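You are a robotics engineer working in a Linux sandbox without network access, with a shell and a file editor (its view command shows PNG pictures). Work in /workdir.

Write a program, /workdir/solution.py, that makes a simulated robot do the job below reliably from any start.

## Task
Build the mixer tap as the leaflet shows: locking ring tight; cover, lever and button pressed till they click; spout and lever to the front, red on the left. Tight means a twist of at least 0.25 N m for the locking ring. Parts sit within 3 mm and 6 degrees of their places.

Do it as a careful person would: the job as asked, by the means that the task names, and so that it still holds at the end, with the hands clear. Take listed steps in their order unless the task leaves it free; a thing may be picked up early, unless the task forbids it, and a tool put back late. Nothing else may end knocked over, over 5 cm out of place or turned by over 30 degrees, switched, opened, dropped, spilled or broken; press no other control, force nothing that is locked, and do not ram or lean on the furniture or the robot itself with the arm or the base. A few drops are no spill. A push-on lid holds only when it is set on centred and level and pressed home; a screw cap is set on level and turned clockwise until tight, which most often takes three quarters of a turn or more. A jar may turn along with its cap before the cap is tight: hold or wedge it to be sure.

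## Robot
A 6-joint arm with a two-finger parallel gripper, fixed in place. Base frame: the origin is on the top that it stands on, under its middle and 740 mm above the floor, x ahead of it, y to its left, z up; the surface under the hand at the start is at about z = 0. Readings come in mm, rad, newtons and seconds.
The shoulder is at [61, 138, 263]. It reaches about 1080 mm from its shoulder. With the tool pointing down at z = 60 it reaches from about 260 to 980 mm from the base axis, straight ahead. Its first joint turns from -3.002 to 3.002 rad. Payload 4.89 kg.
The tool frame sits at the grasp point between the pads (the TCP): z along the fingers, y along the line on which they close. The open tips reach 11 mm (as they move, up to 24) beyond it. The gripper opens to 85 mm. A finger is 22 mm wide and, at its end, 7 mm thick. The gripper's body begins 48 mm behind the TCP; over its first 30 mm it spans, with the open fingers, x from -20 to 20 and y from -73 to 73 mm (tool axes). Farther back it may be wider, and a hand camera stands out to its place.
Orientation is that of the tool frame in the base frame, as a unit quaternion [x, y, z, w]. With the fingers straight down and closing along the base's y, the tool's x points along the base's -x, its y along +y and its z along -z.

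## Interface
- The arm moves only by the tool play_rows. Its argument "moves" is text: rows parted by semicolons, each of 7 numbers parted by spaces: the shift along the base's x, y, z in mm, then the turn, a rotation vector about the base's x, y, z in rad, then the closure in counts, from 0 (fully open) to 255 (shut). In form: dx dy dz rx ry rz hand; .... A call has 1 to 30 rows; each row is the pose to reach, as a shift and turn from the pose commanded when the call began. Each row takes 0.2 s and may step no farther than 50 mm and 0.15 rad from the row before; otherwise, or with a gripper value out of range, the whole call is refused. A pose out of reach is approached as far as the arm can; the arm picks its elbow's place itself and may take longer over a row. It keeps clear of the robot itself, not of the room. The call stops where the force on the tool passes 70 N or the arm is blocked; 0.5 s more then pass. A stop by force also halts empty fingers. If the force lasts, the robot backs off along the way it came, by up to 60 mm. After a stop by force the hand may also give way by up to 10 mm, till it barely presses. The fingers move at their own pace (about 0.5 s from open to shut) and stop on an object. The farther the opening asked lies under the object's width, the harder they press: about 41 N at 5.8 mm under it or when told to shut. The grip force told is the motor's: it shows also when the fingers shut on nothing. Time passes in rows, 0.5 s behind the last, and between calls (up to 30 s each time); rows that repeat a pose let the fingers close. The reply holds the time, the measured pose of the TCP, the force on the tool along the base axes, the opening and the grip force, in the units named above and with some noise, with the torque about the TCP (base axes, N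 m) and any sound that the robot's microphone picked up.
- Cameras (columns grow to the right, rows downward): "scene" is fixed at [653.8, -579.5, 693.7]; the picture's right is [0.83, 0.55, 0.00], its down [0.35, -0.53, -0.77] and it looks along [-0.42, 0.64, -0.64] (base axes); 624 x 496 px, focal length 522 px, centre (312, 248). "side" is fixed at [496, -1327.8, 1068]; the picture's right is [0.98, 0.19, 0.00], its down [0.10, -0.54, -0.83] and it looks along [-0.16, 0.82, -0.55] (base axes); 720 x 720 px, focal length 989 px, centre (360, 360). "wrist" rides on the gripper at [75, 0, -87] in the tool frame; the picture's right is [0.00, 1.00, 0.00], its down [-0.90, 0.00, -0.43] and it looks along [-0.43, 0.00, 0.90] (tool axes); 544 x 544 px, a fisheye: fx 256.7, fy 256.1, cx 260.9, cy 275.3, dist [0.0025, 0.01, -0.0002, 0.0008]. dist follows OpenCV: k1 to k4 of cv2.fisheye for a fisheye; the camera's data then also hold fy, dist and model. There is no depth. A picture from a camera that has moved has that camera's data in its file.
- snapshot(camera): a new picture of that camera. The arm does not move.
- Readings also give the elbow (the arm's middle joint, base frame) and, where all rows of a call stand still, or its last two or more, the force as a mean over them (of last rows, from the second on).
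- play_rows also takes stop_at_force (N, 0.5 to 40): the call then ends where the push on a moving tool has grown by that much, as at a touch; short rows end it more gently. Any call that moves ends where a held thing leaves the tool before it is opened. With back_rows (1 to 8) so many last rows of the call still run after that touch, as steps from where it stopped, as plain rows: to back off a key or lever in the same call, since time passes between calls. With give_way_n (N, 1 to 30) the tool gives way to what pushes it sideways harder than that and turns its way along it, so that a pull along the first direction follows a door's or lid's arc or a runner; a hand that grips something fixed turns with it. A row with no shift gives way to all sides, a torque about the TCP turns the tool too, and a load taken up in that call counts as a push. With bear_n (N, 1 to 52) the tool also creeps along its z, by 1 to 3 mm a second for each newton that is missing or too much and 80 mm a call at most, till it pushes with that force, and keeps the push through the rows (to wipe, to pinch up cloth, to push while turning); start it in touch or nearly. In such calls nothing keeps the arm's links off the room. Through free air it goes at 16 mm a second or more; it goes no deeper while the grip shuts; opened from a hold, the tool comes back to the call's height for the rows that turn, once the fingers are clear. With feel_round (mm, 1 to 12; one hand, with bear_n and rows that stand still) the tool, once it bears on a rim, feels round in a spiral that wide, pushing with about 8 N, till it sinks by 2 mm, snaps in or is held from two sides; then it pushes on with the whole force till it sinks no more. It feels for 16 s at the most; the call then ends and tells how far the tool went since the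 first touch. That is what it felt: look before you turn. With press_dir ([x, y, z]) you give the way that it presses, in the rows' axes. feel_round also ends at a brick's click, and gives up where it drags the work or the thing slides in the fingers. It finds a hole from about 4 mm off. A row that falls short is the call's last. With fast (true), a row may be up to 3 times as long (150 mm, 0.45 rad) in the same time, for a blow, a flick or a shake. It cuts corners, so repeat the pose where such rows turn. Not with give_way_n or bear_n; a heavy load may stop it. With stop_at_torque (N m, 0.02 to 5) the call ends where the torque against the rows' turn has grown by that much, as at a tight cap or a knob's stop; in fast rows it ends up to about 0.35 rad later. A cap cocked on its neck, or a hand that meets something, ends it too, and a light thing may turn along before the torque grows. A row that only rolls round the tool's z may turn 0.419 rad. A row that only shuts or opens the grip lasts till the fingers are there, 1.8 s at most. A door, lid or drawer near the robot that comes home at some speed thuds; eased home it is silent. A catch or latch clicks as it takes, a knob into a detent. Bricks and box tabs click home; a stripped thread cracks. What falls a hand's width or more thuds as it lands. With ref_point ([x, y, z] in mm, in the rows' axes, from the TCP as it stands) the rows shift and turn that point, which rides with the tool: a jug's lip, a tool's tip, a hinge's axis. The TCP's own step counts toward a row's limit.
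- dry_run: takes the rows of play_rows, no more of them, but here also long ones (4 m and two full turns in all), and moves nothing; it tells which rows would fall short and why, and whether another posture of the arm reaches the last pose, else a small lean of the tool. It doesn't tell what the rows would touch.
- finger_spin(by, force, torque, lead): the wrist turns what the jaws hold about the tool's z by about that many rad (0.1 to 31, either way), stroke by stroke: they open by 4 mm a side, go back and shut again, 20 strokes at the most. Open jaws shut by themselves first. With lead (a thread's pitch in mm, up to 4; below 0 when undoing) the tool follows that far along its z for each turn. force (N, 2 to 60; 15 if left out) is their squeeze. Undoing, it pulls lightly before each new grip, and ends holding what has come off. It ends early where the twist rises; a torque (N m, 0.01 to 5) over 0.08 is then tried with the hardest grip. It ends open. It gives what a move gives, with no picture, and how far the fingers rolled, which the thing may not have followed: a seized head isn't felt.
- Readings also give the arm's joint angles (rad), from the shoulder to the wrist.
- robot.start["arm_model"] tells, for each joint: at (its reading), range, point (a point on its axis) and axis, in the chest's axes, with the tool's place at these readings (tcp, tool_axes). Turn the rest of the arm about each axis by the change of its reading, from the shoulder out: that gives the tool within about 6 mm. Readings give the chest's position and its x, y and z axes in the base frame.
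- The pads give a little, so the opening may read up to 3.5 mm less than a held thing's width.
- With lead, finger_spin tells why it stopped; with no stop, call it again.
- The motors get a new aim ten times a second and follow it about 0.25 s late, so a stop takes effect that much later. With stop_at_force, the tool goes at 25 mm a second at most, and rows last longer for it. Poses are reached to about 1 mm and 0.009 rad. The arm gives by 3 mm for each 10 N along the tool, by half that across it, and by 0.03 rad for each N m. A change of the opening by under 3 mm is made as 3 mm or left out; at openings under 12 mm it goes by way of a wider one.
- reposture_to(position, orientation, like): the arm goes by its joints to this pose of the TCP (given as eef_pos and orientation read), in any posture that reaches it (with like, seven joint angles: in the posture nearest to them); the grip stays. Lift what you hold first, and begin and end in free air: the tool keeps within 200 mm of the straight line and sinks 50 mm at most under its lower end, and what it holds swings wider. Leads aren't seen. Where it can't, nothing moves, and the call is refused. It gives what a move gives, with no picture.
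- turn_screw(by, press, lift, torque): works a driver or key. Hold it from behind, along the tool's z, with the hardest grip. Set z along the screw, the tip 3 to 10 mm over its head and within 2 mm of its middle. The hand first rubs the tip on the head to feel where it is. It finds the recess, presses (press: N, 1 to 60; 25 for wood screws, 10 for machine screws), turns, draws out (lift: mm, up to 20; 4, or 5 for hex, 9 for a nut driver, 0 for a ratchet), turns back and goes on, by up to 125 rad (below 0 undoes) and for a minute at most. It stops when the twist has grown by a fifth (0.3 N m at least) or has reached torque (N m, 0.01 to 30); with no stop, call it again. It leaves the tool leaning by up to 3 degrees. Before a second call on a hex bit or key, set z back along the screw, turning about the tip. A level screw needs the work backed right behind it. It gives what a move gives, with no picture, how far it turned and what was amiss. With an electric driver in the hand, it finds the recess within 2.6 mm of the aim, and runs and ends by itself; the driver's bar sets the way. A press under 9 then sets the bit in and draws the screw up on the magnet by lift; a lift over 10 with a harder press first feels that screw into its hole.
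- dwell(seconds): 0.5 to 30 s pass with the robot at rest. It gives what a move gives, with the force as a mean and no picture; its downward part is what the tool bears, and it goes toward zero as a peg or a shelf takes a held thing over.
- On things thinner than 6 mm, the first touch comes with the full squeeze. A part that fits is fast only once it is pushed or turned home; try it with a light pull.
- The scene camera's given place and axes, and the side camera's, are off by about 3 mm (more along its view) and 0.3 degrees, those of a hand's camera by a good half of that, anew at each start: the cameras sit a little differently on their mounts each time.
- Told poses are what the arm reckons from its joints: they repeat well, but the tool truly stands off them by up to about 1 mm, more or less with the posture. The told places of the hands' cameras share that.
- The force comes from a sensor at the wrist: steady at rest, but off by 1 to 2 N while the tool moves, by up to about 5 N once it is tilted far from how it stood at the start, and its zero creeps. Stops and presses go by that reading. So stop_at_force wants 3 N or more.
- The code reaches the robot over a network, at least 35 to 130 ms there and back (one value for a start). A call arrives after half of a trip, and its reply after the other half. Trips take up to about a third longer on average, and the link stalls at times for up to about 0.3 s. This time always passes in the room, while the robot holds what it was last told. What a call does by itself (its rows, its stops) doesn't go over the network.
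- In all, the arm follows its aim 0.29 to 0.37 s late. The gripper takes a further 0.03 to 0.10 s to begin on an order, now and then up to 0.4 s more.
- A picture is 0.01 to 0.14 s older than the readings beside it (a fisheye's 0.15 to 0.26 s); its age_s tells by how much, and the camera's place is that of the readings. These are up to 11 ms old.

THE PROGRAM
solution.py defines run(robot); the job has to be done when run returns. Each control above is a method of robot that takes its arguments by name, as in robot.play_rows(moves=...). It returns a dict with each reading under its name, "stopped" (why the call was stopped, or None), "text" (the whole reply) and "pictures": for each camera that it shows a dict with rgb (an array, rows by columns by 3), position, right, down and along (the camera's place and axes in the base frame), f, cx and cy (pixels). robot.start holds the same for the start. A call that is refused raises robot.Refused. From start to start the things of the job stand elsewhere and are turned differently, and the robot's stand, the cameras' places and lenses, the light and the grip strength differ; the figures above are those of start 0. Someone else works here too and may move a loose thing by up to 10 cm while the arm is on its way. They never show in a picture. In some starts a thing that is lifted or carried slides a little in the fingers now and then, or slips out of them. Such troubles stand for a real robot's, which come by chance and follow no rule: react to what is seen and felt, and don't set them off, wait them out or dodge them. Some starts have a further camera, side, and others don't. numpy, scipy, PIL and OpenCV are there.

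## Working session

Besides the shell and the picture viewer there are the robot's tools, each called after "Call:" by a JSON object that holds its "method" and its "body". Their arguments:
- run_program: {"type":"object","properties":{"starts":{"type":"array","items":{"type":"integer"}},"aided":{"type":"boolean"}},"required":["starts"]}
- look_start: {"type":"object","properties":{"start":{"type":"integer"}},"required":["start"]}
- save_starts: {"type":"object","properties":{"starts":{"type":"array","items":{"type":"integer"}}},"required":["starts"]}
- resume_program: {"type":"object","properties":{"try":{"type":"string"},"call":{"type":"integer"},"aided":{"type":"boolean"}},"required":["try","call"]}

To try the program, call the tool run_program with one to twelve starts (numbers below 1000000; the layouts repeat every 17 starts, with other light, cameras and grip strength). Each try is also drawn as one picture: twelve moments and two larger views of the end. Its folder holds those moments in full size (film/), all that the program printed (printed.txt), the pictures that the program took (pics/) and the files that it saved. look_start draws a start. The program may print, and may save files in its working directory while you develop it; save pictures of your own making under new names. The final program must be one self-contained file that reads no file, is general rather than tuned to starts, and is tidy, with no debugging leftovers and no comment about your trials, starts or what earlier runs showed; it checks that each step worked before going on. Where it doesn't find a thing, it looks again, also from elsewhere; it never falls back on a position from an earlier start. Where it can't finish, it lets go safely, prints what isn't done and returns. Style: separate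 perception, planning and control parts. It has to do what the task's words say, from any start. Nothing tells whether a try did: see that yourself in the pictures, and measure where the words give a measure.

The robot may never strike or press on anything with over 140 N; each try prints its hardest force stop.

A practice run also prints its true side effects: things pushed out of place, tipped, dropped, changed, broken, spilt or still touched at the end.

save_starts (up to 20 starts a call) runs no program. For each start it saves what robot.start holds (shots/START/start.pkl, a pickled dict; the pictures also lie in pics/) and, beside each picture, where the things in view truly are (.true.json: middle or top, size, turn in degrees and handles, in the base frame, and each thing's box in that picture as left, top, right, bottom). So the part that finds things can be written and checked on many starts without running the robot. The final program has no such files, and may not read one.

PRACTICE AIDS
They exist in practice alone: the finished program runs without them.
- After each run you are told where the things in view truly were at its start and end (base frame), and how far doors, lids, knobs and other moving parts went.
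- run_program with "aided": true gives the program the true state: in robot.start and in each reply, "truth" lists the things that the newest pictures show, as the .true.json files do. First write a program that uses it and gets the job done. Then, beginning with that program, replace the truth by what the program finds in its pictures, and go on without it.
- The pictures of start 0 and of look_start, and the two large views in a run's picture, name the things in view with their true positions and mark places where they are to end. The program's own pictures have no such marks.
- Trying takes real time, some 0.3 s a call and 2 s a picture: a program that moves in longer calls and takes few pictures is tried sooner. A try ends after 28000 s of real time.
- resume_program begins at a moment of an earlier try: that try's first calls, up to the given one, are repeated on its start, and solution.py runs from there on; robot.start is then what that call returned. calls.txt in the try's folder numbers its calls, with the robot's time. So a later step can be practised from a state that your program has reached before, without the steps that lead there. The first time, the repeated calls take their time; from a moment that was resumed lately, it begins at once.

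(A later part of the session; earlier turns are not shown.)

Call:
{"method": "run_program", "body": {"starts": [21,22,24,27,28,29,30,31,33,34,35,37], "aided": true}}

```text
start 21: the program ran to its end; ended at 62 s after 117 calls; force stops 0; side effects: none; picture: runs/017_start21/film.png
truly, at the start (base frame, mm): slip ring middle [3.0, 315.0, 19.0], turned -58.0 degrees; swivel spout middle [139.0, 252.0, 35.0], turned -58.0 degrees; ceramic cartridge middle [86.0, 418.0, 44.0], turned 39.0 degrees; locking ring middle [468.0, -17.0, 21.0], turned -162.0 degrees; dome cover middle [520.0, -137.0, 23.0], turned 43.0 degrees; tap lever middle [637.0, -101.0, 30.0], turned 100.0 degrees; index button middle [385.0, -54.0, 16.0], turned -103.0 degrees; leaflet middle [468.0, 313.0, 133.0], turned -44.0 degrees; tap body middle [319.0, 149.0, 53.0], turned -45.0 degrees; lever board middle [501.0, -69.0, 11.0], turned -50.0 degrees
truly, at the end (base frame, mm): slip ring middle [3.0, 315.0, 19.0], turned -58.0 degrees; swivel spout middle [139.0, 252.0, 35.0], turned -58.0 degrees; ceramic cartridge middle [86.0, 418.0, 44.0], turned 39.0 degrees; locking ring middle [468.0, -17.0, 21.0], turned -162.0 degrees; dome cover middle [520.0, -137.0, 23.0], turned 43.0 degrees; tap lever middle [637.0, -101.0, 30.0], turned 100.0 degrees; index button middle [385.0, -54.0, 16.0], turned -103.0 degrees; spout board middle [88.0, 291.0, 19.0], turned -58.0 degrees; tap body middle [319.0, 149.0, 53.0], turned -45.0 degrees; leaflet middle [468.0, 313.0, 133.0], turned -44.0 degrees; lever board middle [501.0, -69.0, 11.0], turned -50.0 degrees
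Trying again: the arm was stopped on its way.
Trying again: the slip ring is out of reach.
Stopped: lost. Not done: slip ring, spout, cartridge, locking ring, cover, lever, button.

start 22: the program ran to its end; ended at 523 s after 282 calls; force stops 0; side effects: none; picture: runs/017_start22/film.png
truly, at the start (base frame, mm): slip ring middle [214.0, 328.0, 19.0], turned -101.0 degrees; swivel spout middle [270.0, 188.0, 35.0], turned -101.0 degrees; ceramic cartridge middle [343.0, 247.0, 44.0], turned 175.0 degrees; locking ring middle [346.0, -258.0, 21.0], turned -86.0 degrees; dome cover middle [255.0, -411.0, 23.0], turned -14.0 degrees; tap lever middle [385.0, -347.0, 30.0], turned 104.0 degrees; index button middle [394.0, -270.0, 16.0], turned 93.0 degrees; leaflet middle [552.0, 0.0, 133.0], turned -90.0 degrees; lever board middle [296.0, -331.0, 11.0], turned -86.0 degrees; tap body middle [331.0, -20.0, 53.0], turned -90.0 degrees
truly, at the end (base frame, mm): slip ring middle [353.0, -20.0, 39.0], turned -146.0 degrees; swivel spout middle [301.0, -19.0, 70.0], turned -91.0 degrees; ceramic cartridge middle [351.0, -20.0, 111.0], turned -91.0 degrees; locking ring middle [352.0, -20.0, 108.0], turned -69.0 degrees; dome cover middle [352.0, -20.0, 111.0], turned 57.0 degrees; tap lever middle [312.0, -20.0, 153.0], turned -90.0 degrees; index button middle [352.0, -20.0, 160.0], turned -91.0 degrees; tap body middle [330.0, -20.0, 53.0], turned -90.0 degrees; leaflet middle [552.0, 0.0, 133.0], turned -90.0 degrees; spout board middle [259.0, 252.0, 19.0], turned -102.0 degrees; lever board middle [296.0, -331.0, 11.0], turned -86.0 degrees
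Trying again: the button has moved.
Trying again: the button has moved.
Trying again: the button has moved.
Trying again: the button has moved.
The tap is built.

start 24: the program ran to its end; ended at 412 s after 220 calls; force stops 0; side effects: none; picture: runs/017_start24/film.png
truly, at the start (base frame, mm): slip ring middle [223.0, 462.0, 19.0], turned -113.0 degrees; swivel spout middle [251.0, 314.0, 35.0], turned -113.0 degrees; ceramic cartridge middle [356.0, 343.0, 44.0], turned -37.0 degrees; locking ring middle [354.0, -147.0, 21.0], turned -86.0 degrees; dome cover middle [234.0, -233.0, 23.0], turned 69.0 degrees; tap lever middle [364.0, -296.0, 30.0], turned 88.0 degrees; index button middle [299.0, -172.0, 16.0], turned 160.0 degrees; spout board middle [253.0, 379.0, 19.0], turned -113.0 degrees
truly, at the end (base frame, mm): slip ring middle [354.0, 79.0, 39.0], turned -174.0 degrees; swivel spout middle [302.0, 81.0, 70.0], turned -91.0 degrees; ceramic cartridge middle [352.0, 80.0, 111.0], turned -91.0 degrees; locking ring middle [353.0, 80.0, 108.0], turned -78.0 degrees; dome cover middle [353.0, 80.0, 111.0], turned 143.0 degrees; tap lever middle [314.0, 80.0, 153.0], turned -90.0 degrees; index button middle [354.0, 80.0, 160.0], turned -91.0 degrees; tap body middle [331.0, 80.0, 53.0], turned -90.0 degrees; leaflet middle [558.0, 38.0, 133.0], turned -92.0 degrees; spout board middle [253.0, 379.0, 19.0], turned -113.0 degrees; lever board middle [304.0, -244.0, 11.0], turned -95.0 degrees
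The tap is built.

start 27: the program ran to its end; ended at 447 s after 246 calls; force stops 0; side effects: none; picture: runs/017_start27/film.png
truly, at the start (base frame, mm): slip ring middle [240.0, 418.0, 19.0], turned -104.0 degrees; swivel spout middle [291.0, 277.0, 35.0], turned -104.0 degrees; ceramic cartridge middle [358.0, 343.0, 44.0], turned 136.0 degrees; locking ring middle [322.0, -114.0, 21.0], turned 2.0 degrees; dome cover middle [407.0, -217.0, 23.0], turned -1.0 degrees; tap lever middle [379.0, -324.0, 30.0], turned 58.0 degrees; index button middle [321.0, -235.0, 16.0], turned 152.0 degrees; spout board middle [283.0, 341.0, 19.0], turned -104.0 degrees; leaflet middle [551.0, 82.0, 133.0], turned -90.0 degrees; tap body middle [331.0, 80.0, 53.0], turned -90.0 degrees
truly, at the end (base frame, mm): slip ring middle [353.0, 79.0, 39.0], turned -147.0 degrees; swivel spout middle [301.0, 81.0, 70.0], turned -91.0 degrees; ceramic cartridge middle [351.0, 80.0, 111.0], turned -90.0 degrees; locking ring middle [352.0, 80.0, 108.0], turned -59.0 degrees; dome cover middle [352.0, 80.0, 111.0], turned -15.0 degrees; tap lever middle [313.0, 80.0, 153.0], turned -90.0 degrees; index button middle [353.0, 80.0, 160.0], turned -91.0 degrees; tap body middle [330.0, 80.0, 53.0], turned -90.0 degrees; leaflet middle [551.0, 82.0, 133.0], turned -90.0 degrees; spout board middle [283.0, 341.0, 19.0], turned -104.0 degrees; lever board middle [299.0, -201.0, 11.0], turned -93.0 degrees
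Trying again: the fingers met something beside the lever.
The tap is built.

start 28: the program ran to its end; ended at 175 s after 138 calls; force stops 0; side effects: none; picture: runs/017_start28/film.png
truly, at the start (base frame, mm): slip ring middle [235.0, 315.0, 19.0], turned -84.0 degrees; swivel spout middle [330.0, 200.0, 35.0], turned -84.0 degrees; ceramic cartridge middle [305.0, 276.0, 44.0], turned -133.0 degrees; locking ring middle [381.0, -287.0, 21.0], turned 25.0 degrees; dome cover middle [285.0, -306.0, 23.0], turned 64.0 degrees; tap lever middle [345.0, -390.0, 30.0], turned -87.0 degrees; index button middle [235.0, -387.0, 16.0], turned -119.0 degrees; leaflet middle [558.0, -24.0, 133.0], turned -91.0 degrees; tap body middle [331.0, -20.0, 53.0], turned -90.0 degrees; lever board middle [311.0, -312.0, 11.0], turned -87.0 degrees
truly, at the end (base frame, mm): slip ring middle [353.0, -21.0, 39.0], turned -100.0 degrees; swivel spout middle [330.0, 200.0, 35.0], turned -84.0 degrees; ceramic cartridge middle [305.0, 276.0, 44.0], turned -133.0 degrees; locking ring middle [381.0, -287.0, 21.0], turned 25.0 degrees; dome cover middle [285.0, -306.0, 23.0], turned 64.0 degrees; tap lever middle [345.0, -390.0, 30.0], turned -87.0 degrees; index button middle [235.0, -387.0, 16.0], turned -119.0 degrees; spout board middle [301.0, 257.0, 19.0], turned -84.0 degrees; tap body middle [331.0, -20.0, 53.0], turned -90.0 degrees; leaflet middle [558.0, -24.0, 133.0], turned -91.0 degrees
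Trying again: the spout has moved.
Trying again: the spout has moved.
Trying again: the spout has moved.
Trying again: the spout has moved.
Trying again: the spout has moved.
Trying again: the spout has moved.
Trying again: the spout has moved.
Trying again: the spout has moved.
Stopped: the spout could not be fitted. Not done: spout, cartridge, locking ring, cover, lever, button.

start 29: the program ran to its end; ended at 439 s after 238 calls; force stops 0; side effects: none; picture: runs/017_start29/film.png
truly, at the start (base frame, mm): slip ring middle [245.0, 264.0, 19.0], turned -96.0 degrees; swivel spout middle [316.0, 131.0, 35.0], turned -95.0 degrees; ceramic cartridge middle [363.0, 209.0, 44.0], turned -21.0 degrees; locking ring middle [291.0, -370.0, 21.0], turned -15.0 degrees; dome cover middle [231.0, -510.0, 23.0], turned 98.0 degrees; tap lever middle [350.0, -485.0, 30.0], turned -90.0 degrees; index button middle [387.0, -427.0, 16.0], turned 160.0 degrees; leaflet middle [552.0, -120.0, 133.0], turned -90.0 degrees; tap body middle [331.0, -120.0, 53.0], turned -90.0 degrees
truly, at the end (base frame, mm): slip ring middle [353.0, -120.0, 39.0], turned -134.0 degrees; swivel spout middle [302.0, -120.0, 70.0], turned -90.0 degrees; ceramic cartridge middle [352.0, -120.0, 111.0], turned -89.0 degrees; locking ring middle [353.0, -120.0, 108.0], turned 36.0 degrees; dome cover middle [353.0, -120.0, 111.0], turned -134.0 degrees; tap lever middle [314.0, -120.0, 153.0], turned -90.0 degrees; index button middle [351.0, -381.0, 17.0], turned -177.0 degrees; tap body middle [331.0, -120.0, 53.0], turned -90.0 degrees; leaflet middle [552.0, -120.0, 133.0], turned -90.0 degrees; lever board middle [320.0, -405.0, 11.0], turned -90.0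 degrees
Trying again: the button was not lifted.
Trying again: the fingers did not close on the button.
Trying again: the button is not where it was.
Stopped: lost. Not done: button.

start 30: the program ran to its end; ended at 429 s after 232 calls; force stops 0; side effects: none; picture: runs/017_start30/film.png
truly, at the start (base frame, mm): slip ring middle [-6.0, 321.0, 19.0], turned -49.0 degrees; swivel spout middle [138.0, 279.0, 35.0], turned -49.0 degrees; ceramic cartridge middle [89.0, 441.0, 44.0], turned 136.0 degrees; locking ring middle [496.0, 10.0, 21.0], turned 53.0 degrees; dome cover middle [470.0, -131.0, 23.0], turned -173.0 degrees; tap lever middle [562.0, -103.0, 30.0], turned -133.0 degrees; index button middle [412.0, -67.0, 16.0], turned -89.0 degrees; leaflet middle [522.0, 250.0, 133.0], turned -39.0 degrees; tap body middle [319.0, 149.0, 53.0], turned -45.0 degrees
truly, at the end (base frame, mm): slip ring middle [333.0, 165.0, 39.0], turned -87.0 degrees; swivel spout middle [297.0, 129.0, 70.0], turned -46.0 degrees; ceramic cartridge middle [333.0, 164.0, 111.0], turned -45.0 degrees; locking ring middle [333.0, 165.0, 108.0], turned 89.0 degrees; dome cover middle [333.0, 165.0, 111.0], turned -125.0 degrees; tap lever middle [305.0, 137.0, 153.0], turned -46.0 degrees; index button middle [334.0, 165.0, 160.0], turned -46.0 degrees; tap body middle [318.0, 149.0, 53.0], turned -45.0 degrees; leaflet middle [522.0, 250.0, 133.0], turned -39.0 degrees; spout board middle [81.0, 309.0, 19.0], turned -50.0 degrees; lever board middle [486.0, -97.0, 11.0], turned -38.0 degrees
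Trying again: the fingers met something beside the spout.
The tap is built.

start 31: the program ran to its end; ended at 430 s after 217 calls; force stops 0; side effects: none; picture: runs/017_start31/film.png
truly, at the start (base frame, mm): slip ring middle [779.0, -245.0, 19.0], turned -179.0 degrees; swivel spout middle [656.0, -330.0, 35.0], turned -179.0 degrees; ceramic cartridge middle [720.0, -320.0, 44.0], turned -84.0 degrees; locking ring middle [275.0, -398.0, 21.0], turned 123.0 degrees; dome cover middle [260.0, -239.0, 23.0], turned -18.0 degrees; tap lever middle [148.0, -393.0, 30.0], turned -37.0 degrees; index button middle [287.0, -311.0, 16.0], turned -69.0 degrees; lever board middle [188.0, -316.0, 11.0], turned -180.0 degrees; leaflet middle [480.0, -552.0, 133.0], turned -180.0 degrees
truly, at the end (base frame, mm): slip ring middle [480.0, -353.0, 39.0], turned 90.0 degrees; swivel spout middle [480.0, -302.0, 70.0], turned 179.0 degrees; ceramic cartridge middle [480.0, -352.0, 111.0], turned 180.0 degrees; locking ring middle [480.0, -353.0, 108.0], turned 109.0 degrees; dome cover middle [480.0, -353.0, 111.0], turned -38.0 degrees; tap lever middle [479.0, -313.0, 153.0], turned -180.0 degrees; index button middle [480.0, -353.0, 160.0], turned 179.0 degrees; tap body middle [480.0, -330.0, 53.0], turned 180.0 degrees; leaflet middle [480.0, -552.0, 133.0], turned -180.0 degrees; spout board middle [715.0, -306.0, 19.0], turned -179.0 degrees; lever board middle [188.0, -316.0, 11.0], turned -180.0 degrees
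The tap is built.

start 33: the program ran to its end; ended at 417 s after 244 calls; force stops 0; side effects: none; picture: runs/017_start33/film.png
truly, at the start (base frame, mm): slip ring middle [226.0, 396.0, 19.0], turned -83.0 degrees; swivel spout middle [323.0, 282.0, 35.0], turned -83.0 degrees; ceramic cartridge middle [372.0, 405.0, 44.0], turned 92.0 degrees; locking ring middle [234.0, -193.0, 21.0], turned 112.0 degrees; dome cover middle [234.0, -311.0, 23.0], turned 151.0 degrees; tap lever middle [372.0, -240.0, 30.0], turned 111.0 degrees; index button middle [319.0, -108.0, 16.0], turned -101.0 degrees; spout board middle [293.0, 339.0, 19.0], turned -83.0 degrees; tap body middle [331.0, 80.0, 53.0], turned -90.0 degrees; leaflet middle [551.0, 63.0, 133.0], turned -91.0 degrees
truly, at the end (base frame, mm): slip ring middle [353.0, 80.0, 39.0], turned -128.0 degrees; swivel spout middle [302.0, 81.0, 70.0], turned -91.0 degrees; ceramic cartridge middle [352.0, 80.0, 111.0], turned -90.0 degrees; locking ring middle [353.0, 80.0, 108.0], turned 173.0 degrees; dome cover middle [353.0, 80.0, 111.0], turned -135.0 degrees; tap lever middle [313.0, 80.0, 153.0], turned -90.0 degrees; index button middle [277.0, -182.0, 16.0], turned -89.0 degrees; leaflet middle [551.0, 63.0, 133.0], turned -91.0 degrees; tap body middle [330.0, 80.0, 53.0], turned -90.0 degrees; spout board middle [293.0, 339.0, 19.0], turned -83.0 degrees; lever board middle [314.0, -210.0, 11.0], turned -90.0 degrees
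Trying again: the fingers did not close on the button.
Trying again: the button is not where it was.
Stopped: lost. Not done: button.

start 34: the program ran to its end; ended at 440 s after 243 calls; force stops 7, the hardest at 86 N; side effects: none; picture: runs/017_start34/film.png
truly, at the start (base frame, mm): slip ring middle [-10.0, 345.0, 19.0], turned -57.0 degrees; swivel spout middle [127.0, 284.0, 35.0], turned -57.0 degrees; ceramic cartridge middle [121.0, 391.0, 44.0], turned -152.0 degrees; locking ring middle [457.0, 8.0, 21.0], turned -79.0 degrees; dome cover middle [387.0, -81.0, 23.0], turned -77.0 degrees; tap lever middle [584.0, -108.0, 30.0], turned 29.0 degrees; index button middle [526.0, -187.0, 16.0], turned 54.0 degrees; leaflet middle [417.0, 368.0, 133.0], turned -46.0 degrees; tap body middle [319.0, 149.0, 53.0], turned -45.0 degrees
truly, at the end (base frame, mm): slip ring middle [335.0, 165.0, 39.0], turned -90.0 degrees; swivel spout middle [298.0, 129.0, 70.0], turned -46.0 degrees; ceramic cartridge middle [334.0, 164.0, 111.0], turned -45.0 degrees; locking ring middle [334.0, 165.0, 108.0], turned -37.0 degrees; dome cover middle [334.0, 165.0, 111.0], turned -23.0 degrees; tap lever middle [589.0, -36.0, 24.0], turned -44.0 degrees; index button middle [526.0, -187.0, 16.0], turned 54.0 degrees; leaflet middle [417.0, 364.0, 133.0], turned -45.0 degrees; tap body middle [318.0, 149.0, 53.0], turned -45.0 degrees; lever board middle [513.0, -60.0, 11.0], turned -45.0 degrees
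Trying again: the fingers met something beside the cover.
Trying again: the fingers met something beside the cover.
Trying again: the fingers met something beside the cover.
Trying again: the lever is not where it was.
Trying again: the arm was stopped on its way.
Trying again: the arm was stopped on its way.
Trying again: the arm was stopped on its way.
Trying again: the arm was stopped on its way.
Trying again: the arm was stopped on its way.
Trying again: the arm was stopped on its way.
Trying again: the arm was stopped on its way.
Stopped: the lever could not be fitted. Not done: lever, button.

start 35: the program ran to its end; ended at 422 s after 217 calls; force stops 0; side effects: none; picture: runs/017_start35/film.png
truly, at the start (base frame, mm): slip ring middle [214.0, 236.0, 19.0], turned -79.0 degrees; swivel spout middle [318.0, 128.0, 35.0], turned -79.0 degrees; ceramic cartridge middle [383.0, 235.0, 44.0], turned -178.0 degrees; locking ring middle [211.0, -307.0, 21.0], turned 67.0 degrees; dome cover middle [242.0, -429.0, 23.0], turned -97.0 degrees; tap lever middle [366.0, -468.0, 30.0], turned -54.0 degrees; index button middle [241.0, -507.0, 16.0], turned -102.0 degrees; leaflet middle [561.0, -82.0, 133.0], turned -90.0 degrees; lever board middle [303.0, -425.0, 11.0], turned -97.0 degrees; tap body middle [331.0, -120.0, 53.0], turned -90.0 degrees
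truly, at the end (base frame, mm): slip ring middle [354.0, -120.0, 39.0], turned -107.0 degrees; swivel spout middle [302.0, -119.0, 70.0], turned -91.0 degrees; ceramic cartridge middle [352.0, -120.0, 111.0], turned -90.0 degrees; locking ring middle [353.0, -119.0, 108.0], turned 132.0 degrees; dome cover middle [353.0, -119.0, 111.0], turned -6.0 degrees; tap lever middle [313.0, -119.0, 153.0], turned -90.0 degrees; index button middle [353.0, -120.0, 160.0], turned -71.0 degrees; tap body middle [331.0, -120.0, 53.0], turned -90.0 degrees; leaflet middle [561.0, -82.0, 133.0], turned -90.0 degrees; spout board middle [284.0, 183.0, 19.0], turned -79.0 degrees; lever board middle [303.0, -425.0, 11.0], turned -97.0 degrees
The tap is built.

start 37: the program ran to its end; ended at 454 s after 244 calls; force stops 0; side effects: none; picture: runs/017_start37/film.png
truly, at the start (base frame, mm): slip ring middle [-10.0, 363.0, 19.0], turned -54.0 degrees; swivel spout middle [130.0, 310.0, 35.0], turned -54.0 degrees; ceramic cartridge middle [107.0, 387.0, 44.0], turned 105.0 degrees; locking ring middle [452.0, 57.0, 21.0], turned -39.0 degrees; dome cover middle [400.0, -72.0, 23.0], turned -169.0 degrees; tap lever middle [575.0, -20.0, 30.0], turned 82.0 degrees; index button middle [395.0, 34.0, 16.0], turned -10.0 degrees; leaflet middle [440.0, 341.0, 133.0], turned -45.0 degrees; tap body middle [283.0, 184.0, 53.0], turned -45.0 degrees; lever board middle [477.0, -25.0, 11.0], turned -45.0 degrees; spout board middle [77.0, 345.0, 19.0], turned -54.0 degrees
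truly, at the end (base frame, mm): slip ring middle [299.0, 200.0, 39.0], turned -91.0 degrees; swivel spout middle [262.0, 165.0, 70.0], turned -46.0 degrees; ceramic cartridge middle [298.0, 199.0, 111.0], turned -46.0 degrees; locking ring middle [299.0, 200.0, 108.0], turned -6.0 degrees; dome cover middle [299.0, 200.0, 111.0], turned -92.0 degrees; tap lever middle [270.0, 172.0, 153.0], turned -46.0 degrees; index button middle [299.0, 200.0, 160.0], turned -44.0 degrees; tap body middle [283.0, 184.0, 53.0], turned -45.0 degrees; leaflet middle [440.0, 341.0, 133.0], turned -45.0 degrees; spout board middle [77.0, 345.0, 19.0], turned -54.0 degrees; lever board middle [477.0, -25.0, 11.0], turned -45.0 degrees
truly, parts that move: dehumidifier key slides from 0 (shut) to 3 (open) mm: -0 at the start, -0 to -0 on the way, -0 at the end
Trying again: the button has moved.
Trying again: the button has moved.
The tap is built.
```

```bash
cd /workdir && ls && wc -l src/*.py && cat build.sh && cat src/a_head.py src/b_shapes.py
```

```text
build.sh
dev
exp
pics
runs
shots
solution.py
src
start0
   80 src/a_head.py
  128 src/b_shapes.py
  148 src/c_see.py
  176 src/c_see2.py
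  150 src/d_route.py
   91 src/e_plan.py
  145 src/f_arm.py
  491 src/g_job.py
 1409 total
#!/bin/sh
cd /workdir
cat src/[a-z]_*.py > /tmp/all.py
if [ "$1" = final ]; then grep -v '# DBG$' /tmp/all.py | python3 -c "
import sys,re
print(re.sub(r'\n{4,}','\n\n\n',sys.stdin.read()).rstrip())" > solution.py; else cp /tmp/all.py solution.py; fi
python3 -c "import ast;ast.parse(open('solution.py').read())" && python3 -m pyflakes solution.py 2>/dev/null; wc -l solution.py
"""Builds the mixer tap: slip ring, spout, cartridge, locking ring, cover, lever, button.

The file has four parts: the shapes of the things, perception (pictures to poses),
planning (poses to routes and grasps) and control (the arm, and the job's steps).
Lengths are in mm, angles in rad. A pose is a 4 x 4 matrix in the base frame.
"""
from dataclasses import dataclass, field
from itertools import product

import cv2
import numpy as np
from scipy.ndimage import maximum_filter
from scipy.spatial.transform import Rotation

UP = np.array([0.0, 0.0, 1.0])
DEG = np.pi / 180


def wrap(angle):
    return (angle + np.pi) % (2 * np.pi) - np.pi


def turn(vector):
    return Rotation.from_rotvec(vector).as_matrix()


def turn_between(start, end):
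    """Rotation vector, in base axes, that takes one pose's axes to another's."""
    return Rotation.from_matrix(end[:3, :3] @ start[:3, :3].T).as_rotvec()


def pose_of(place=(0, 0, 0), axes=np.eye(3)):
    pose = np.eye(4)
    pose[:3, :3], pose[:3, 3] = axes, place
    return pose


def upright(place, yaw=0.0):
    return pose_of(place, turn(UP * yaw))


def shifted(pose, shift):
    return pose_of(pose[:3, 3] + shift, pose[:3, :3])


def at_height(pose, z):
    return shifted(pose, UP * (z - pose[2, 3]))


def nudge(change, pivot=(0, 0, 0)):
    """A small motion, three shifts and three turns about the pivot, as a pose."""
    axes = turn(change[3:6])
    return pose_of(change[:3] + pivot - axes @ pivot, axes)


def apply(pose, points):
    return np.asarray(points, float) @ pose[:3, :3].T + pose[:3, 3]


def heading(pose):
    return np.arctan2(pose[1, 0], pose[0, 0])


def tilt_of(pose):
    return np.arccos(np.clip(pose[2, 2], -1, 1))


def unit(angle):
    return np.array([np.cos(angle), np.sin(angle), 0.0])


def tool_pose(place, yaw, lean=0.0):
    """Fingers down, tool x towards yaw, then leant about the line on which they close."""
    return pose_of(place, turn(UP * yaw) @ np.diag([1.0, -1.0, -1.0]) @ turn([0, lean, 0]))


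def tip_reach(opening):
    """How far the fingertips stand beyond the TCP at this opening."""
    return 24.3 - 57 * (1 - np.sqrt(1 - (opening / 114 - 0.098) ** 2))



# ------------------------------------------------------------------ the shapes of the things
# A thing's own frame has its origin on its axis, at its underside; x points to its front.

# An edge point is a row of nine numbers: place, tangent, and the side from which it shows.

NEAR, FAR = 1, -1


def arc(radius, z, count=24, side=0, start=0.0, end=2 * np.pi):
    """Edge points on a level circle; side keeps them to its half NEAR the camera or FAR from it."""
    angle = start + (end - start) * (np.arange(count) + 0.5) / count
    out = np.stack([np.cos(angle), np.sin(angle), 0 * angle], axis=1)
    return np.hstack([radius * out + z * UP, np.cross(UP, out), side * out])


def line(start, end, count=12):
    start, along = np.array(start, float), np.subtract(end, start)
    points = start + (np.arange(count)[:, None] + 0.5) / count * along
    return np.hstack([points, np.tile(along / np.linalg.norm(along), (count, 1)), 0 * points])


def outline(corners, count):
    return np.vstack([line(a, b, count) for a, b in zip(corners, corners[1:] + corners[:1])])


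def bar(root, tip):
    """Top edges of a bar along x; root and tip are (x, half width, z)."""
    mirror = np.array([1, -1, 1])
    return np.vstack([line(root, tip, 20), line(root * mirror, tip * mirror, 20), line(tip, tip * mirror, 4)])


def square(half, z, count):
    return outline([(half, half, z), (-half, half, z), (-half, -half, z), (half, -half, z)], count)


def resting(z, pitch=0.0):
    """A way to lie: the underside's height, and how far the thing is tipped to its front."""
    return pose_of(UP * z, turn([0, pitch, 0]))


BOARD_TOP, PLATE_TOP = 8.0, 20.0
ON_ANY_TOP = [resting(BOARD_TOP), resting(0.0), resting(PLATE_TOP)]


@dataclass(eq=False)
class Shape:
    """How a thing looks from above: its round edges and colours, and those that show its heading."""
    name: str
    radius: float
    height: float
    rims: np.ndarray
    colours: list
    marks: np.ndarray = None
    mark_colours: list = ()
    rests: list = field(default_factory=lambda: ON_ANY_TOP)
    bar_tip: tuple = None
    from_side: "Shape" = None   # how it looks in the hand, if the fingers hide its top

    @property
    def keyed(self):
        return self.marks is not None

    @property
    def edges(self):
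        return np.vstack([self.rims, self.marks]) if self.keyed else self.rims

    def top(self, pose):
        return pose[..., :3, 3] + self.height * pose[..., :3, 2]


PLATE_CORNERS = [(100, 75, PLATE_TOP), (-55, 75, PLATE_TOP), (-55, -75, PLATE_TOP), (100, -75, PLATE_TOP)]
PLATE = Shape(
    "base plate", 0.0, PLATE_TOP,
    rims=outline(PLATE_CORNERS, 30),
    colours=[("dark", outline([np.multiply(corner, (0.92, 0.92, 1)) for corner in PLATE_CORNERS], 5))])
BODY = Shape(
    "tap body", 20.4, 105.0,
    rims=arc(20.4, 105, 24, start=0.3, end=2 * np.pi - 0.3),
    colours=[("brass", arc(15, 100, 12))],
    marks=PLATE.rims,
    mark_colours=PLATE.colours)
SLIP_RING = Shape(
    "slip ring", 26.2, 8.0,
    rims=np.vstack([arc(26.2, 8, 32, FAR), arc(25.8, 0, 32, NEAR), arc(21.8, 8, 32, NEAR), arc(22.2, 0, 32, FAR)]),
    colours=[("white", arc(24, 8))],
    rests=[resting(15.0), resting(BOARD_TOP), resting(0.0), resting(PLATE_TOP)])
SPOUT = Shape(
    "spout", 26.0, 52.0,
    rims=np.vstack([arc(26, 52, 32), arc(22.8, 52, 32)]),
    colours=[],
    marks=bar((32, 11.8, 38.7), (126.8, 11.7, 55)),
    mark_colours=[("grey", line((35, 0, 39), (120, 0, 54)))],
    rests=[resting(9.3, 3 * DEG), resting(BOARD_TOP + 10, 23 * DEG), resting(10.0, 23 * DEG)],
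    bar_tip=(127, 12, 55))
CARTRIDGE = Shape(
    "cartridge", 17.5, 72.0,
    rims=np.vstack([arc(17.55, 42.4, 32), arc(11.85, 51, side=FAR), arc(11.7, 42.4, side=NEAR)]),
    colours=[("blue", arc(9.5, 51, 12)), ("white", np.vstack([arc(16, 42.4, 12), arc(2, 72, 4)]))],
    marks=square(4.42, 72, 5),
    from_side=Shape(
        "cartridge", 17.5, 72.0,
        rims=np.vstack([arc(r, z, 48, NEAR) for r, z in ((16.75, 0), (17.4, 10.5), (17.55, 42.4), (11.7, 42.4))]),
        colours=[("blue", np.vstack([arc(17, 5, 24, NEAR), arc(11.7, 46, 24, NEAR)])), ("grey", arc(17.5, 36, 24, NEAR))]))
LUG = np.vstack([line((19, -2, z), (19, 2, z), 3) for z in (24, 27, 30)])
LOCKING_RING = Shape(
    "locking ring", 24.5, 25.0,
    rims=np.vstack([arc(23.95, 25, 40), arc(12.15, 25, 32)]),
    colours=[("brass", arc(18, 25))])
COVER = Shape(
    "cover", 28.5, 30.0,
    rims=np.vstack([arc(27.5, 28.2, 32), arc(12.6, 30, 32)]),
    colours=[("grey", np.vstack([arc(16, 30, 12), arc(22, 29.5, 12)]))])
LEVER = Shape(
    "lever", 20.0, 28.0,
    rims=np.vstack([arc(18.35, 26.2, 32, start=0.5, end=2 * np.pi - 0.5), arc(5.3, 28, 12)]),
    colours=[("grey", arc(12, 28, 12))],
    marks=bar((24, 7.8, 28), (97.8, 7.7, 42.3)),
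    mark_colours=[("grey", line((28, 0, 28.5), (92, 0, 41)))],
    rests=ON_ANY_TOP + [resting(BOARD_TOP + 8, 24 * DEG)],
    bar_tip=(98, 8, 43))
BUTTON = Shape(
    "button", 9.0, 15.0,
    rims=np.vstack([arc(7.35, 15, 32), arc(9.05, 14.65, side=FAR)]),
    colours=[("painted", arc(4.5, 15, 12))],
    marks=line((-6.5, 0, 15), (6.5, 0, 15)),
    mark_colours=[("red", arc(4.5, 15, 6, start=-2.7, end=-0.4)), ("blue", arc(4.5, 15, 6, start=0.4, end=2.7))])
```

```bash
cd /workdir && cat src/c_see.py src/c_see2.py
```

```text
# ------------------------------------------------------------------ perception: pictures

def ramp(value, low, high):
    return np.clip((value - low) / (high - low), 0, 1)


def balanced(rgb):
    """The picture scaled so that the worktop, the commonest light grey in it, reads 1."""
    image = rgb.astype(np.float32)
    pixels = image[::3, ::3].reshape(-1, 3)
    value = pixels.max(axis=1)
    grey = pixels[(value > 0.6 * np.percentile(value, 90)) & (np.ptp(pixels, axis=1) < 0.2 * value)]
    return image / (np.median(grey, axis=0) if len(grey) > 200 else 160.0).astype(np.float32)


def colour_maps(image):
    red, green, blue = np.moveaxis(image, 2, 0)
    value = image.max(axis=2) + 0.05
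    grey = ramp(np.ptp(image, axis=2) / value, 0.36, 0.16)
    maps = {
        "grey": grey,
        "white": grey * ramp(value, 0.65, 0.95),
        "dark": grey * ramp(value, 0.95, 0.8),
        "brass": np.maximum(ramp((2 * green - red - blue) / value, 0.06, 0.16), 0.8 * ramp(value, 1.3, 1.45)),
        "blue": ramp((blue - red) / value, 0.03, 0.15),
        "red": ramp(np.minimum(red - green, red + blue - 2 * green) / value, 0.06, 0.2),
    }
    maps["painted"] = np.maximum(maps["red"], maps["blue"])
    return maps


def edge_map(image):
    """Per pixel, the direction of the edge there as a doubled angle; its length tells how clear it is."""
    dx, dy = (cv2.Sobel(image, cv2.CV_32F, *order) / 8 for order in ((1, 0), (0, 1)))
    xx, yy, xy = (cv2.GaussianBlur((a * b).sum(axis=2), (0, 0), 0.6) for a, b in ((dx, dx), (dy, dy), (dx, dy)))
    faint = 0.015 + 0.045 * image.max(axis=2)
    return np.dstack([yy - xx, -2 * xy]) / (xx + yy + faint ** 2)[..., None]


def sample(image, pixels, how=cv2.INTER_LINEAR):
    """The image's values at a table of (column, row) places."""
    pixels = np.asarray(pixels, np.float32)
    return np.concatenate([cv2.remap(image, pixels[k:k + 30000], None, how) for k in range(0, len(pixels), 30000)])


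class View:
    """A picture with its camera; mount is the correction of the camera's told place."""

    def __init__(self, picture, mount=np.eye(4)):
        axes = np.array([picture["right"], picture["down"], picture["along"]], float).T
        self.told = pose_of(picture["position"], Rotation.from_matrix(axes).as_matrix())
        self.pose = self.told @ mount
        self.raw = picture  # DBG
        self.focal = np.array([picture["f"], picture.get("fy", picture["f"])], np.float32)
        self.centre = np.array([picture["cx"], picture["cy"]], np.float32)
        self.fisheye = [float(k) for k in picture["dist"]] if picture.get("model") == "fisheye" else None
        self.image = cv2.GaussianBlur(balanced(np.asarray(picture["rgb"])), (0, 0), 0.6)
        self.colours = colour_maps(self.image)
        self.edges = edge_map(self.image)

    def project(self, points, camera=None):
        camera = (self.pose if camera is None else camera).astype(points.dtype)
        local = (points - camera[:3, 3]) @ camera[:3, :3]
        if self.fisheye is None:
            scale = 1 / np.maximum(local[..., 2], 1)
        else:
            off_axis = np.hypot(local[..., 0], local[..., 1]) + 1e-6
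            angle = np.arctan2(off_axis, local[..., 2])
            scale = angle * np.polyval(np.array(self.fisheye[::-1] + [1], points.dtype), angle * angle) / off_axis
        return local[..., :2] * scale[..., None] * self.focal + self.centre

    def trace(self, points, tangents, sides):
        """Where edge points lie in the picture, which way the edge runs there, and whether it shows."""
        pixels = self.project(points)
        along = self.project(points + tangents / 2) - pixels
        shows = np.einsum("...i,...i", self.pose[:3, 3].astype(points.dtype) - points, sides) >= 0
        return pixels, along / (np.hypot(along[..., 0], along[..., 1])[..., None] + 1e-9), shows

    def pixel_size(self, place):
        return np.linalg.norm(place - self.pose[:3, 3]) / self.focal[0]


# ------------------------------------------------------------------ perception: finding shapes

def placed(poses, features):
    """Places, tangents and sides of a shape's features, for each of a stack of poses."""
    poses, features = np.asarray(poses, np.float32), features.astype(np.float32)
    axes = poses[:, :3, :3].transpose(0, 2, 1)
    return features[:, :3] @ axes + poses[:, None, :3, 3], features[:, 3:6] @ axes, features[:, 6:] @ axes


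def edge_match(view, poses, edges):
    pixels, along, shows = view.trace(*placed(poses, edges))
    seen, x, y = sample(view.edges, pixels), along[..., 0], along[..., 1]
    agreement = (seen[..., 0] * (x * x - y * y) + seen[..., 1] * 2 * x * y) * shows
    return np.maximum(agreement.sum(axis=1) / (shows.sum(axis=1) + 1e-6), 0)


def colour_match(view, poses, colours):
    match = np.ones(len(poses))
    for name, patch in colours:
        match *= 0.1 + 0.9 * sample(view.colours[name], view.project(placed(poses, patch)[0])).mean(axis=1)
    return match ** (1 / max(len(colours), 1))


def rim_match(view, shape, poses):
    return edge_match(view, poses, shape.rims) * colour_match(view, poses, shape.colours)


def match(view, shape, poses):
    """From 0 to 1, how well the picture shows the shape at each pose."""
    score = rim_match(view, shape, poses)
    if shape.keyed:
        score = np.sqrt(score * edge_match(view, poses, shape.marks) * colour_match(view, poses, shape.mark_colours))
    return score


def spun(shape, pose, turns, shifts):
    """The pose turned about the vertical through the shape's top, then shifted; one row per shift."""
    poses = np.tile(np.array([nudge(np.r_[0, 0, 0, UP * angle], shape.top(pose)) @ pose for angle in turns]),
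                    (len(shifts), 1, 1, 1))
    poses[:, :, :3, 3] += np.asarray(shifts)[:, None]
    return poses


def best_turns(score, view, shape, poses):
    """For each row of poses, the best one and its score."""
    flat = poses.reshape(-1, 4, 4)
    scores = np.concatenate([score(view, shape, flat[k:k + 5000]) for k in range(0, len(flat), 5000)])
    scores = scores.reshape(poses.shape[:2])
    return poses[np.arange(len(poses)), scores.argmax(axis=1)], scores.max(axis=1)


def candidates(view, shape, guess, span, turns=(0.0,), count=12):
    """The likeliest poses that lie as the guess does, within span of it; best first."""
    step = 2 * view.pixel_size(shape.top(guess))
    offsets = np.arange(-span, span + step, step)
    shifts = np.stack(np.meshgrid(offsets, offsets, [0.0]), axis=-1).reshape(-1, 3)
    poses, scores = best_turns(rim_match, view, shape, spun(shape, guess, turns, shifts))
    peaks = np.flatnonzero(scores == maximum_filter(scores.reshape(len(offsets), -1), 5).ravel())
    peaks = peaks[np.argsort(-scores[peaks])[:count]]
    poses, scores = poses[peaks], scores[peaks]
    if shape.keyed:
        around = spun(shape, guess, np.arange(0, 360, 2) * DEG, shape.top(poses) - shape.top(guess))
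        poses, scores = best_turns(match, view, shape, around)
    return poses[np.argsort(-scores)]


# ------------------------------------------------------------------ perception: exact poses

FINGER_ROW = 320
SEEN, SURE = 0.4, 0.55
LYING = np.array([3, 3, 1.5, 0.02, 0.02, 0.1])
STANDING = np.array([3, 3, 1e-3, 1e-5, 1e-5, 0.03])
HELD = np.array([0.15, 0.3, 0.15, 0.003, 0.003, 0.015])
SLID = np.array([0.15, 0.3, 0.5, 0.003, 0.02, 0.015])
SWINGING = np.array([0.2, 0.2, 0.5, 0.003, 0.01, 0.03])
MOUNT = np.array([2, 2, 2, 0.005, 0.005, 0.005])


def nearest_edges(view, pose, edges, reach):
    """For each model point: the picture's edge within reach pixels, its normal, and how clear it is."""
    pixels, along, shows = view.trace(apply(pose, edges[:, :3]), *(edges[:, k:k + 3] @ pose[:3, :3].T for k in (3, 6)))
    normal = along[:, ::-1] * [1, -1]
    offsets = np.arange(-reach - 1, reach + 1.01, 0.25)
    across = pixels[:, None] + offsets[:, None] * normal[:, None]
    profile = sum(sample(view.image, across + k * along[:, None], cv2.INTER_CUBIC) for k in (-1, 0, 1)) / 3
    slope, offsets = np.linalg.norm(profile[:, 4:] - profile[:, :-4], axis=2), offsets[3:-3]
    before, here, after = slope[:, :-2], slope[:, 1:-1], slope[:, 2:]
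    merit = np.sqrt(here) * (here >= before) * (here > after) * np.exp(-0.5 * (offsets / reach) ** 2)
    best = (np.arange(len(edges)), merit.argmax(axis=1))
    peak = 0.125 * (before - after)[best] / np.minimum((before - 2 * here + after)[best], -1e-9)
    weight = ramp(here[best], 0.02, 0.08) * (merit[best] > 0) * shows
    return pixels + (offsets[best[1]] + np.clip(peak, -0.25, 0.25))[:, None] * normal, normal, weight


def fit(views, edges, pose, slack, pivot=None, mount_slack=None, reaches=(3, 2, 1.5, 1.5), lowest_row=np.inf):
    """Moves the pose till the edges lie on those of the pictures; gives the pose and the camera's mount.

    slack is how far it may be off, along and about the axes of the pivot (a pose in the thing's
    frame). With mount_slack, the hand camera's mount is fitted too.
    """
    pivot = pose_of(UP * edges[0, 2]) if pivot is None else pivot
    back = np.linalg.inv(pivot)
    slack = np.concatenate([slack, [] if mount_slack is None else mount_slack])
    change = np.zeros(len(slack))
    mount = np.linalg.inv(views[0].told) @ views[0].pose

    def state(values):
        return pose @ pivot @ nudge(values) @ back, mount if mount_slack is None else mount @ nudge(values[6:])

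    def misses(values, found):
        thing, camera = state(values)
        points = apply(thing, edges[:, :3])
        return np.concatenate([((view.project(points, view.told @ camera) - pixels) * normal).sum(axis=1)
                               for view, (pixels, normal, _) in zip(views, found)])

    for reach in reaches:
        thing, camera = state(change)
        for view in views:
            view.pose = view.told @ camera
        found = [nearest_edges(view, thing, edges, reach) for view in views]
        clarity = np.concatenate([weight * (pixels[:, 1] < lowest_row) for pixels, _, weight in found])
        for _ in range(4):
            miss = misses(change, found)
            slopes = np.stack([misses(change + step, found) - miss for step in np.diag(slack) * 1e-3], axis=1) * 1e3
            weighted = slopes.T * clarity / (miss ** 2 + (reach / 3) ** 2)
            change -= slack * np.linalg.solve(weighted @ slopes + np.eye(len(slack)), weighted @ miss + change / slack)
    return state(change)


@dataclass
class Sighting:
    shape: Shape
    pose: np.ndarray
    score: float

    def overlaps(self, other):
        gap = np.linalg.norm((self.shape.top(self.pose) - other.shape.top(other.pose))[:2])
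        return gap < self.shape.radius + other.shape.radius - 8

    def repeats(self, other):
        return self.shape is other.shape and self.overlaps(other) and self.score < other.score + 0.1


def sighting(views, shape, pose, slack=LYING):
    """The shape fitted near the pose, scored by the newest view."""
    pose, _ = fit(views, shape.edges, pose, slack, lowest_row=FINGER_ROW if shape is PLATE else np.inf)
    return Sighting(shape, pose, float(match(views[-1], shape, pose[None])[0]))


def sightings(view, shape, centre, span, rests):
    """The likeliest places of a loose part round the centre, if it lies in one of these ways."""
    found = []
    for rest in rests:
        turns = np.arange(0, 360, 45) * DEG if tilt_of(rest) > 5 * DEG else (0.0,)
        poses = candidates(view, shape, shifted(rest, centre * [1, 1, 0]), span, turns)
        found += [sighting([view], shape, pose) for pose in poses[:3]]
    return [one for one in found if one.score > SEEN]


def tell_apart(found, known=()):
    """One sighting for each shape, no two at one place; the clearest are served first."""
    chosen = {}
    for one in sorted(found, key=lambda one: -one.score):
        if one.shape not in chosen and not any(one.overlaps(other) for other in [*chosen.values(), *known]):
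            chosen[one.shape] = one
    return chosen


def with_lug_in_front(views, pose):
    """The cartridge's pose turned by quarters so that x points to its red lug; None if that isn't seen."""
    poses = spun(CARTRIDGE, pose, np.arange(4) * np.pi / 2, [(0, 0, 0)])[0]
    red = sum(sample(view.colours["red"], view.project(placed(poses, LUG)[0])).mean(axis=1) for view in views)
    return poses[red.argmax()] if red.max() > 0.2 + 2 * np.sort(red)[-2] else None


def in_hand(view, shape, tool, held, pads, slide):
    """A held part's sighting in the tool's frame, given where it was in the hand before.

    One picture doesn't tell how far off the part is. So it is taken to have either shifted a little
    across the line of sight, or else slid in the given direction and tipped about the pads' middle.
    """
    record('hand', view, shape=shape.name, tool=tool, held=held, pads=pads)  # DBG

    def showing(features):
        return features[view.trace(*placed([tool @ held], features))[2][0]] * (np.arange(9) < 6)

    edges = showing((shape.from_side or shape).edges)
    colours = [(name, showing(patch)) for name, patch in shape.from_side.colours] if shape.from_side else []

    def score(poses):
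        return edge_match(view, poses, edges) * colour_match(view, poses, colours)

    def best(changes, slack):
        guesses = np.array([nudge(change, pads) @ held for change in changes])
        sizes = np.linalg.norm(np.array(changes) / [10, 10, 10, 0.3, 0.3, 0.3], axis=1)
        guess = guesses[(score(tool @ guesses) - 0.05 * sizes).argmax()]
        pose, _ = fit([view], edges, tool @ guess, slack, np.linalg.inv(guess) @ pose_of(pads), reaches=(1.5, 1.5))
        return Sighting(shape, np.linalg.inv(tool) @ pose, float(score(pose[None])[0]))

    closing = np.array([0.0, 1.0, 0.0])
    across = np.cross(closing, shape.top(held) - (np.linalg.inv(tool) @ view.pose)[:3, 3])
    across /= np.linalg.norm(across)
    twists = [held[:3, 2] * angle * DEG for angle in (range(-4, 5) if shape.bar_tip or shape is BUTTON else [0])]
    kept = best([np.r_[across * shift + closing * side, twist] for shift in np.arange(-2, 2.1, 0.4)
                 for side in np.arange(-1.2, 1.3, 0.4) for twist in twists], HELD)
    slid = best([np.r_[slide * shift + closing * side, closing * pitch] for shift in np.arange(-9, 14, 0.5)
                 for side in (-0.6, 0, 0.6) for pitch in np.arange(-21, 22, 1.5) * DEG], SLID)
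    log('   hand', shape.name, 'kept %.2f' % kept.score, delta(np.eye(4), held, kept.pose, shape, 0), 'slid %.2f' % slid.score, delta(np.eye(4), held, slid.pose, shape, 0))  # DBG
    return slid if slid.score > kept.score + 0.06 else kept


LOG = []  # DBG
def log(*items):  # DBG
    LOG.append(' '.join(str(item) for item in items))  # DBG
RECORD = []  # DBG
TRUTH = {}  # DBG
def record(kind, view, **data):  # DBG
    pic = dict(view.raw); pic['rgb'] = cv2.imencode('.png', np.asarray(pic['rgb']))[1].tobytes()  # DBG
    RECORD.append(dict(tag=kind, pic=pic, mount=np.linalg.inv(view.told) @ view.pose, truth=dict(TRUTH), **data))  # DBG
def delta(frame, a, b, shape, top=1):  # DBG
    return '[%.1f %.1f %.1f | %.1f %.1f %.1f]' % (*((shape.top(b) - shape.top(a) if top else (b - a)[:3, 3]) @ frame[:3, :3]), *(turn_between(a, b) @ frame[:3, :3] / DEG))  # DBG


def settled(views, seen):
    """The sighting set into one of the shape's ways to rest, if a picture can't tell it from that."""
    shape, top = seen.shape, seen.shape.top(seen.pose)
    for rest in shape.rests:
        pose = upright((0, 0, 0), heading(seen.pose)) @ rest
        off = top - shape.top(pose)
        if abs(off[2]) < 3.9 and np.linalg.norm(turn_between(pose, seen.pose)) < 4 * DEG:
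            return sighting(views, shape, shifted(pose, off * [1, 1, 0]), STANDING)
    return seen


def spout_on(view, seat):
    """The sighting of the spout on the tap, however it is swung."""
    poses = spun(SPOUT, seat, np.arange(-120, 121) * DEG, [(0, 0, 0)])[0]
    pose = poses[edge_match(view, poses, SPOUT.marks).argmax()]
    pose, _ = fit([view], SPOUT.marks, pose, SWINGING, pivot=np.eye(4))
    return Sighting(SPOUT, pose, float(edge_match(view, pose[None], SPOUT.marks)[0]))
```

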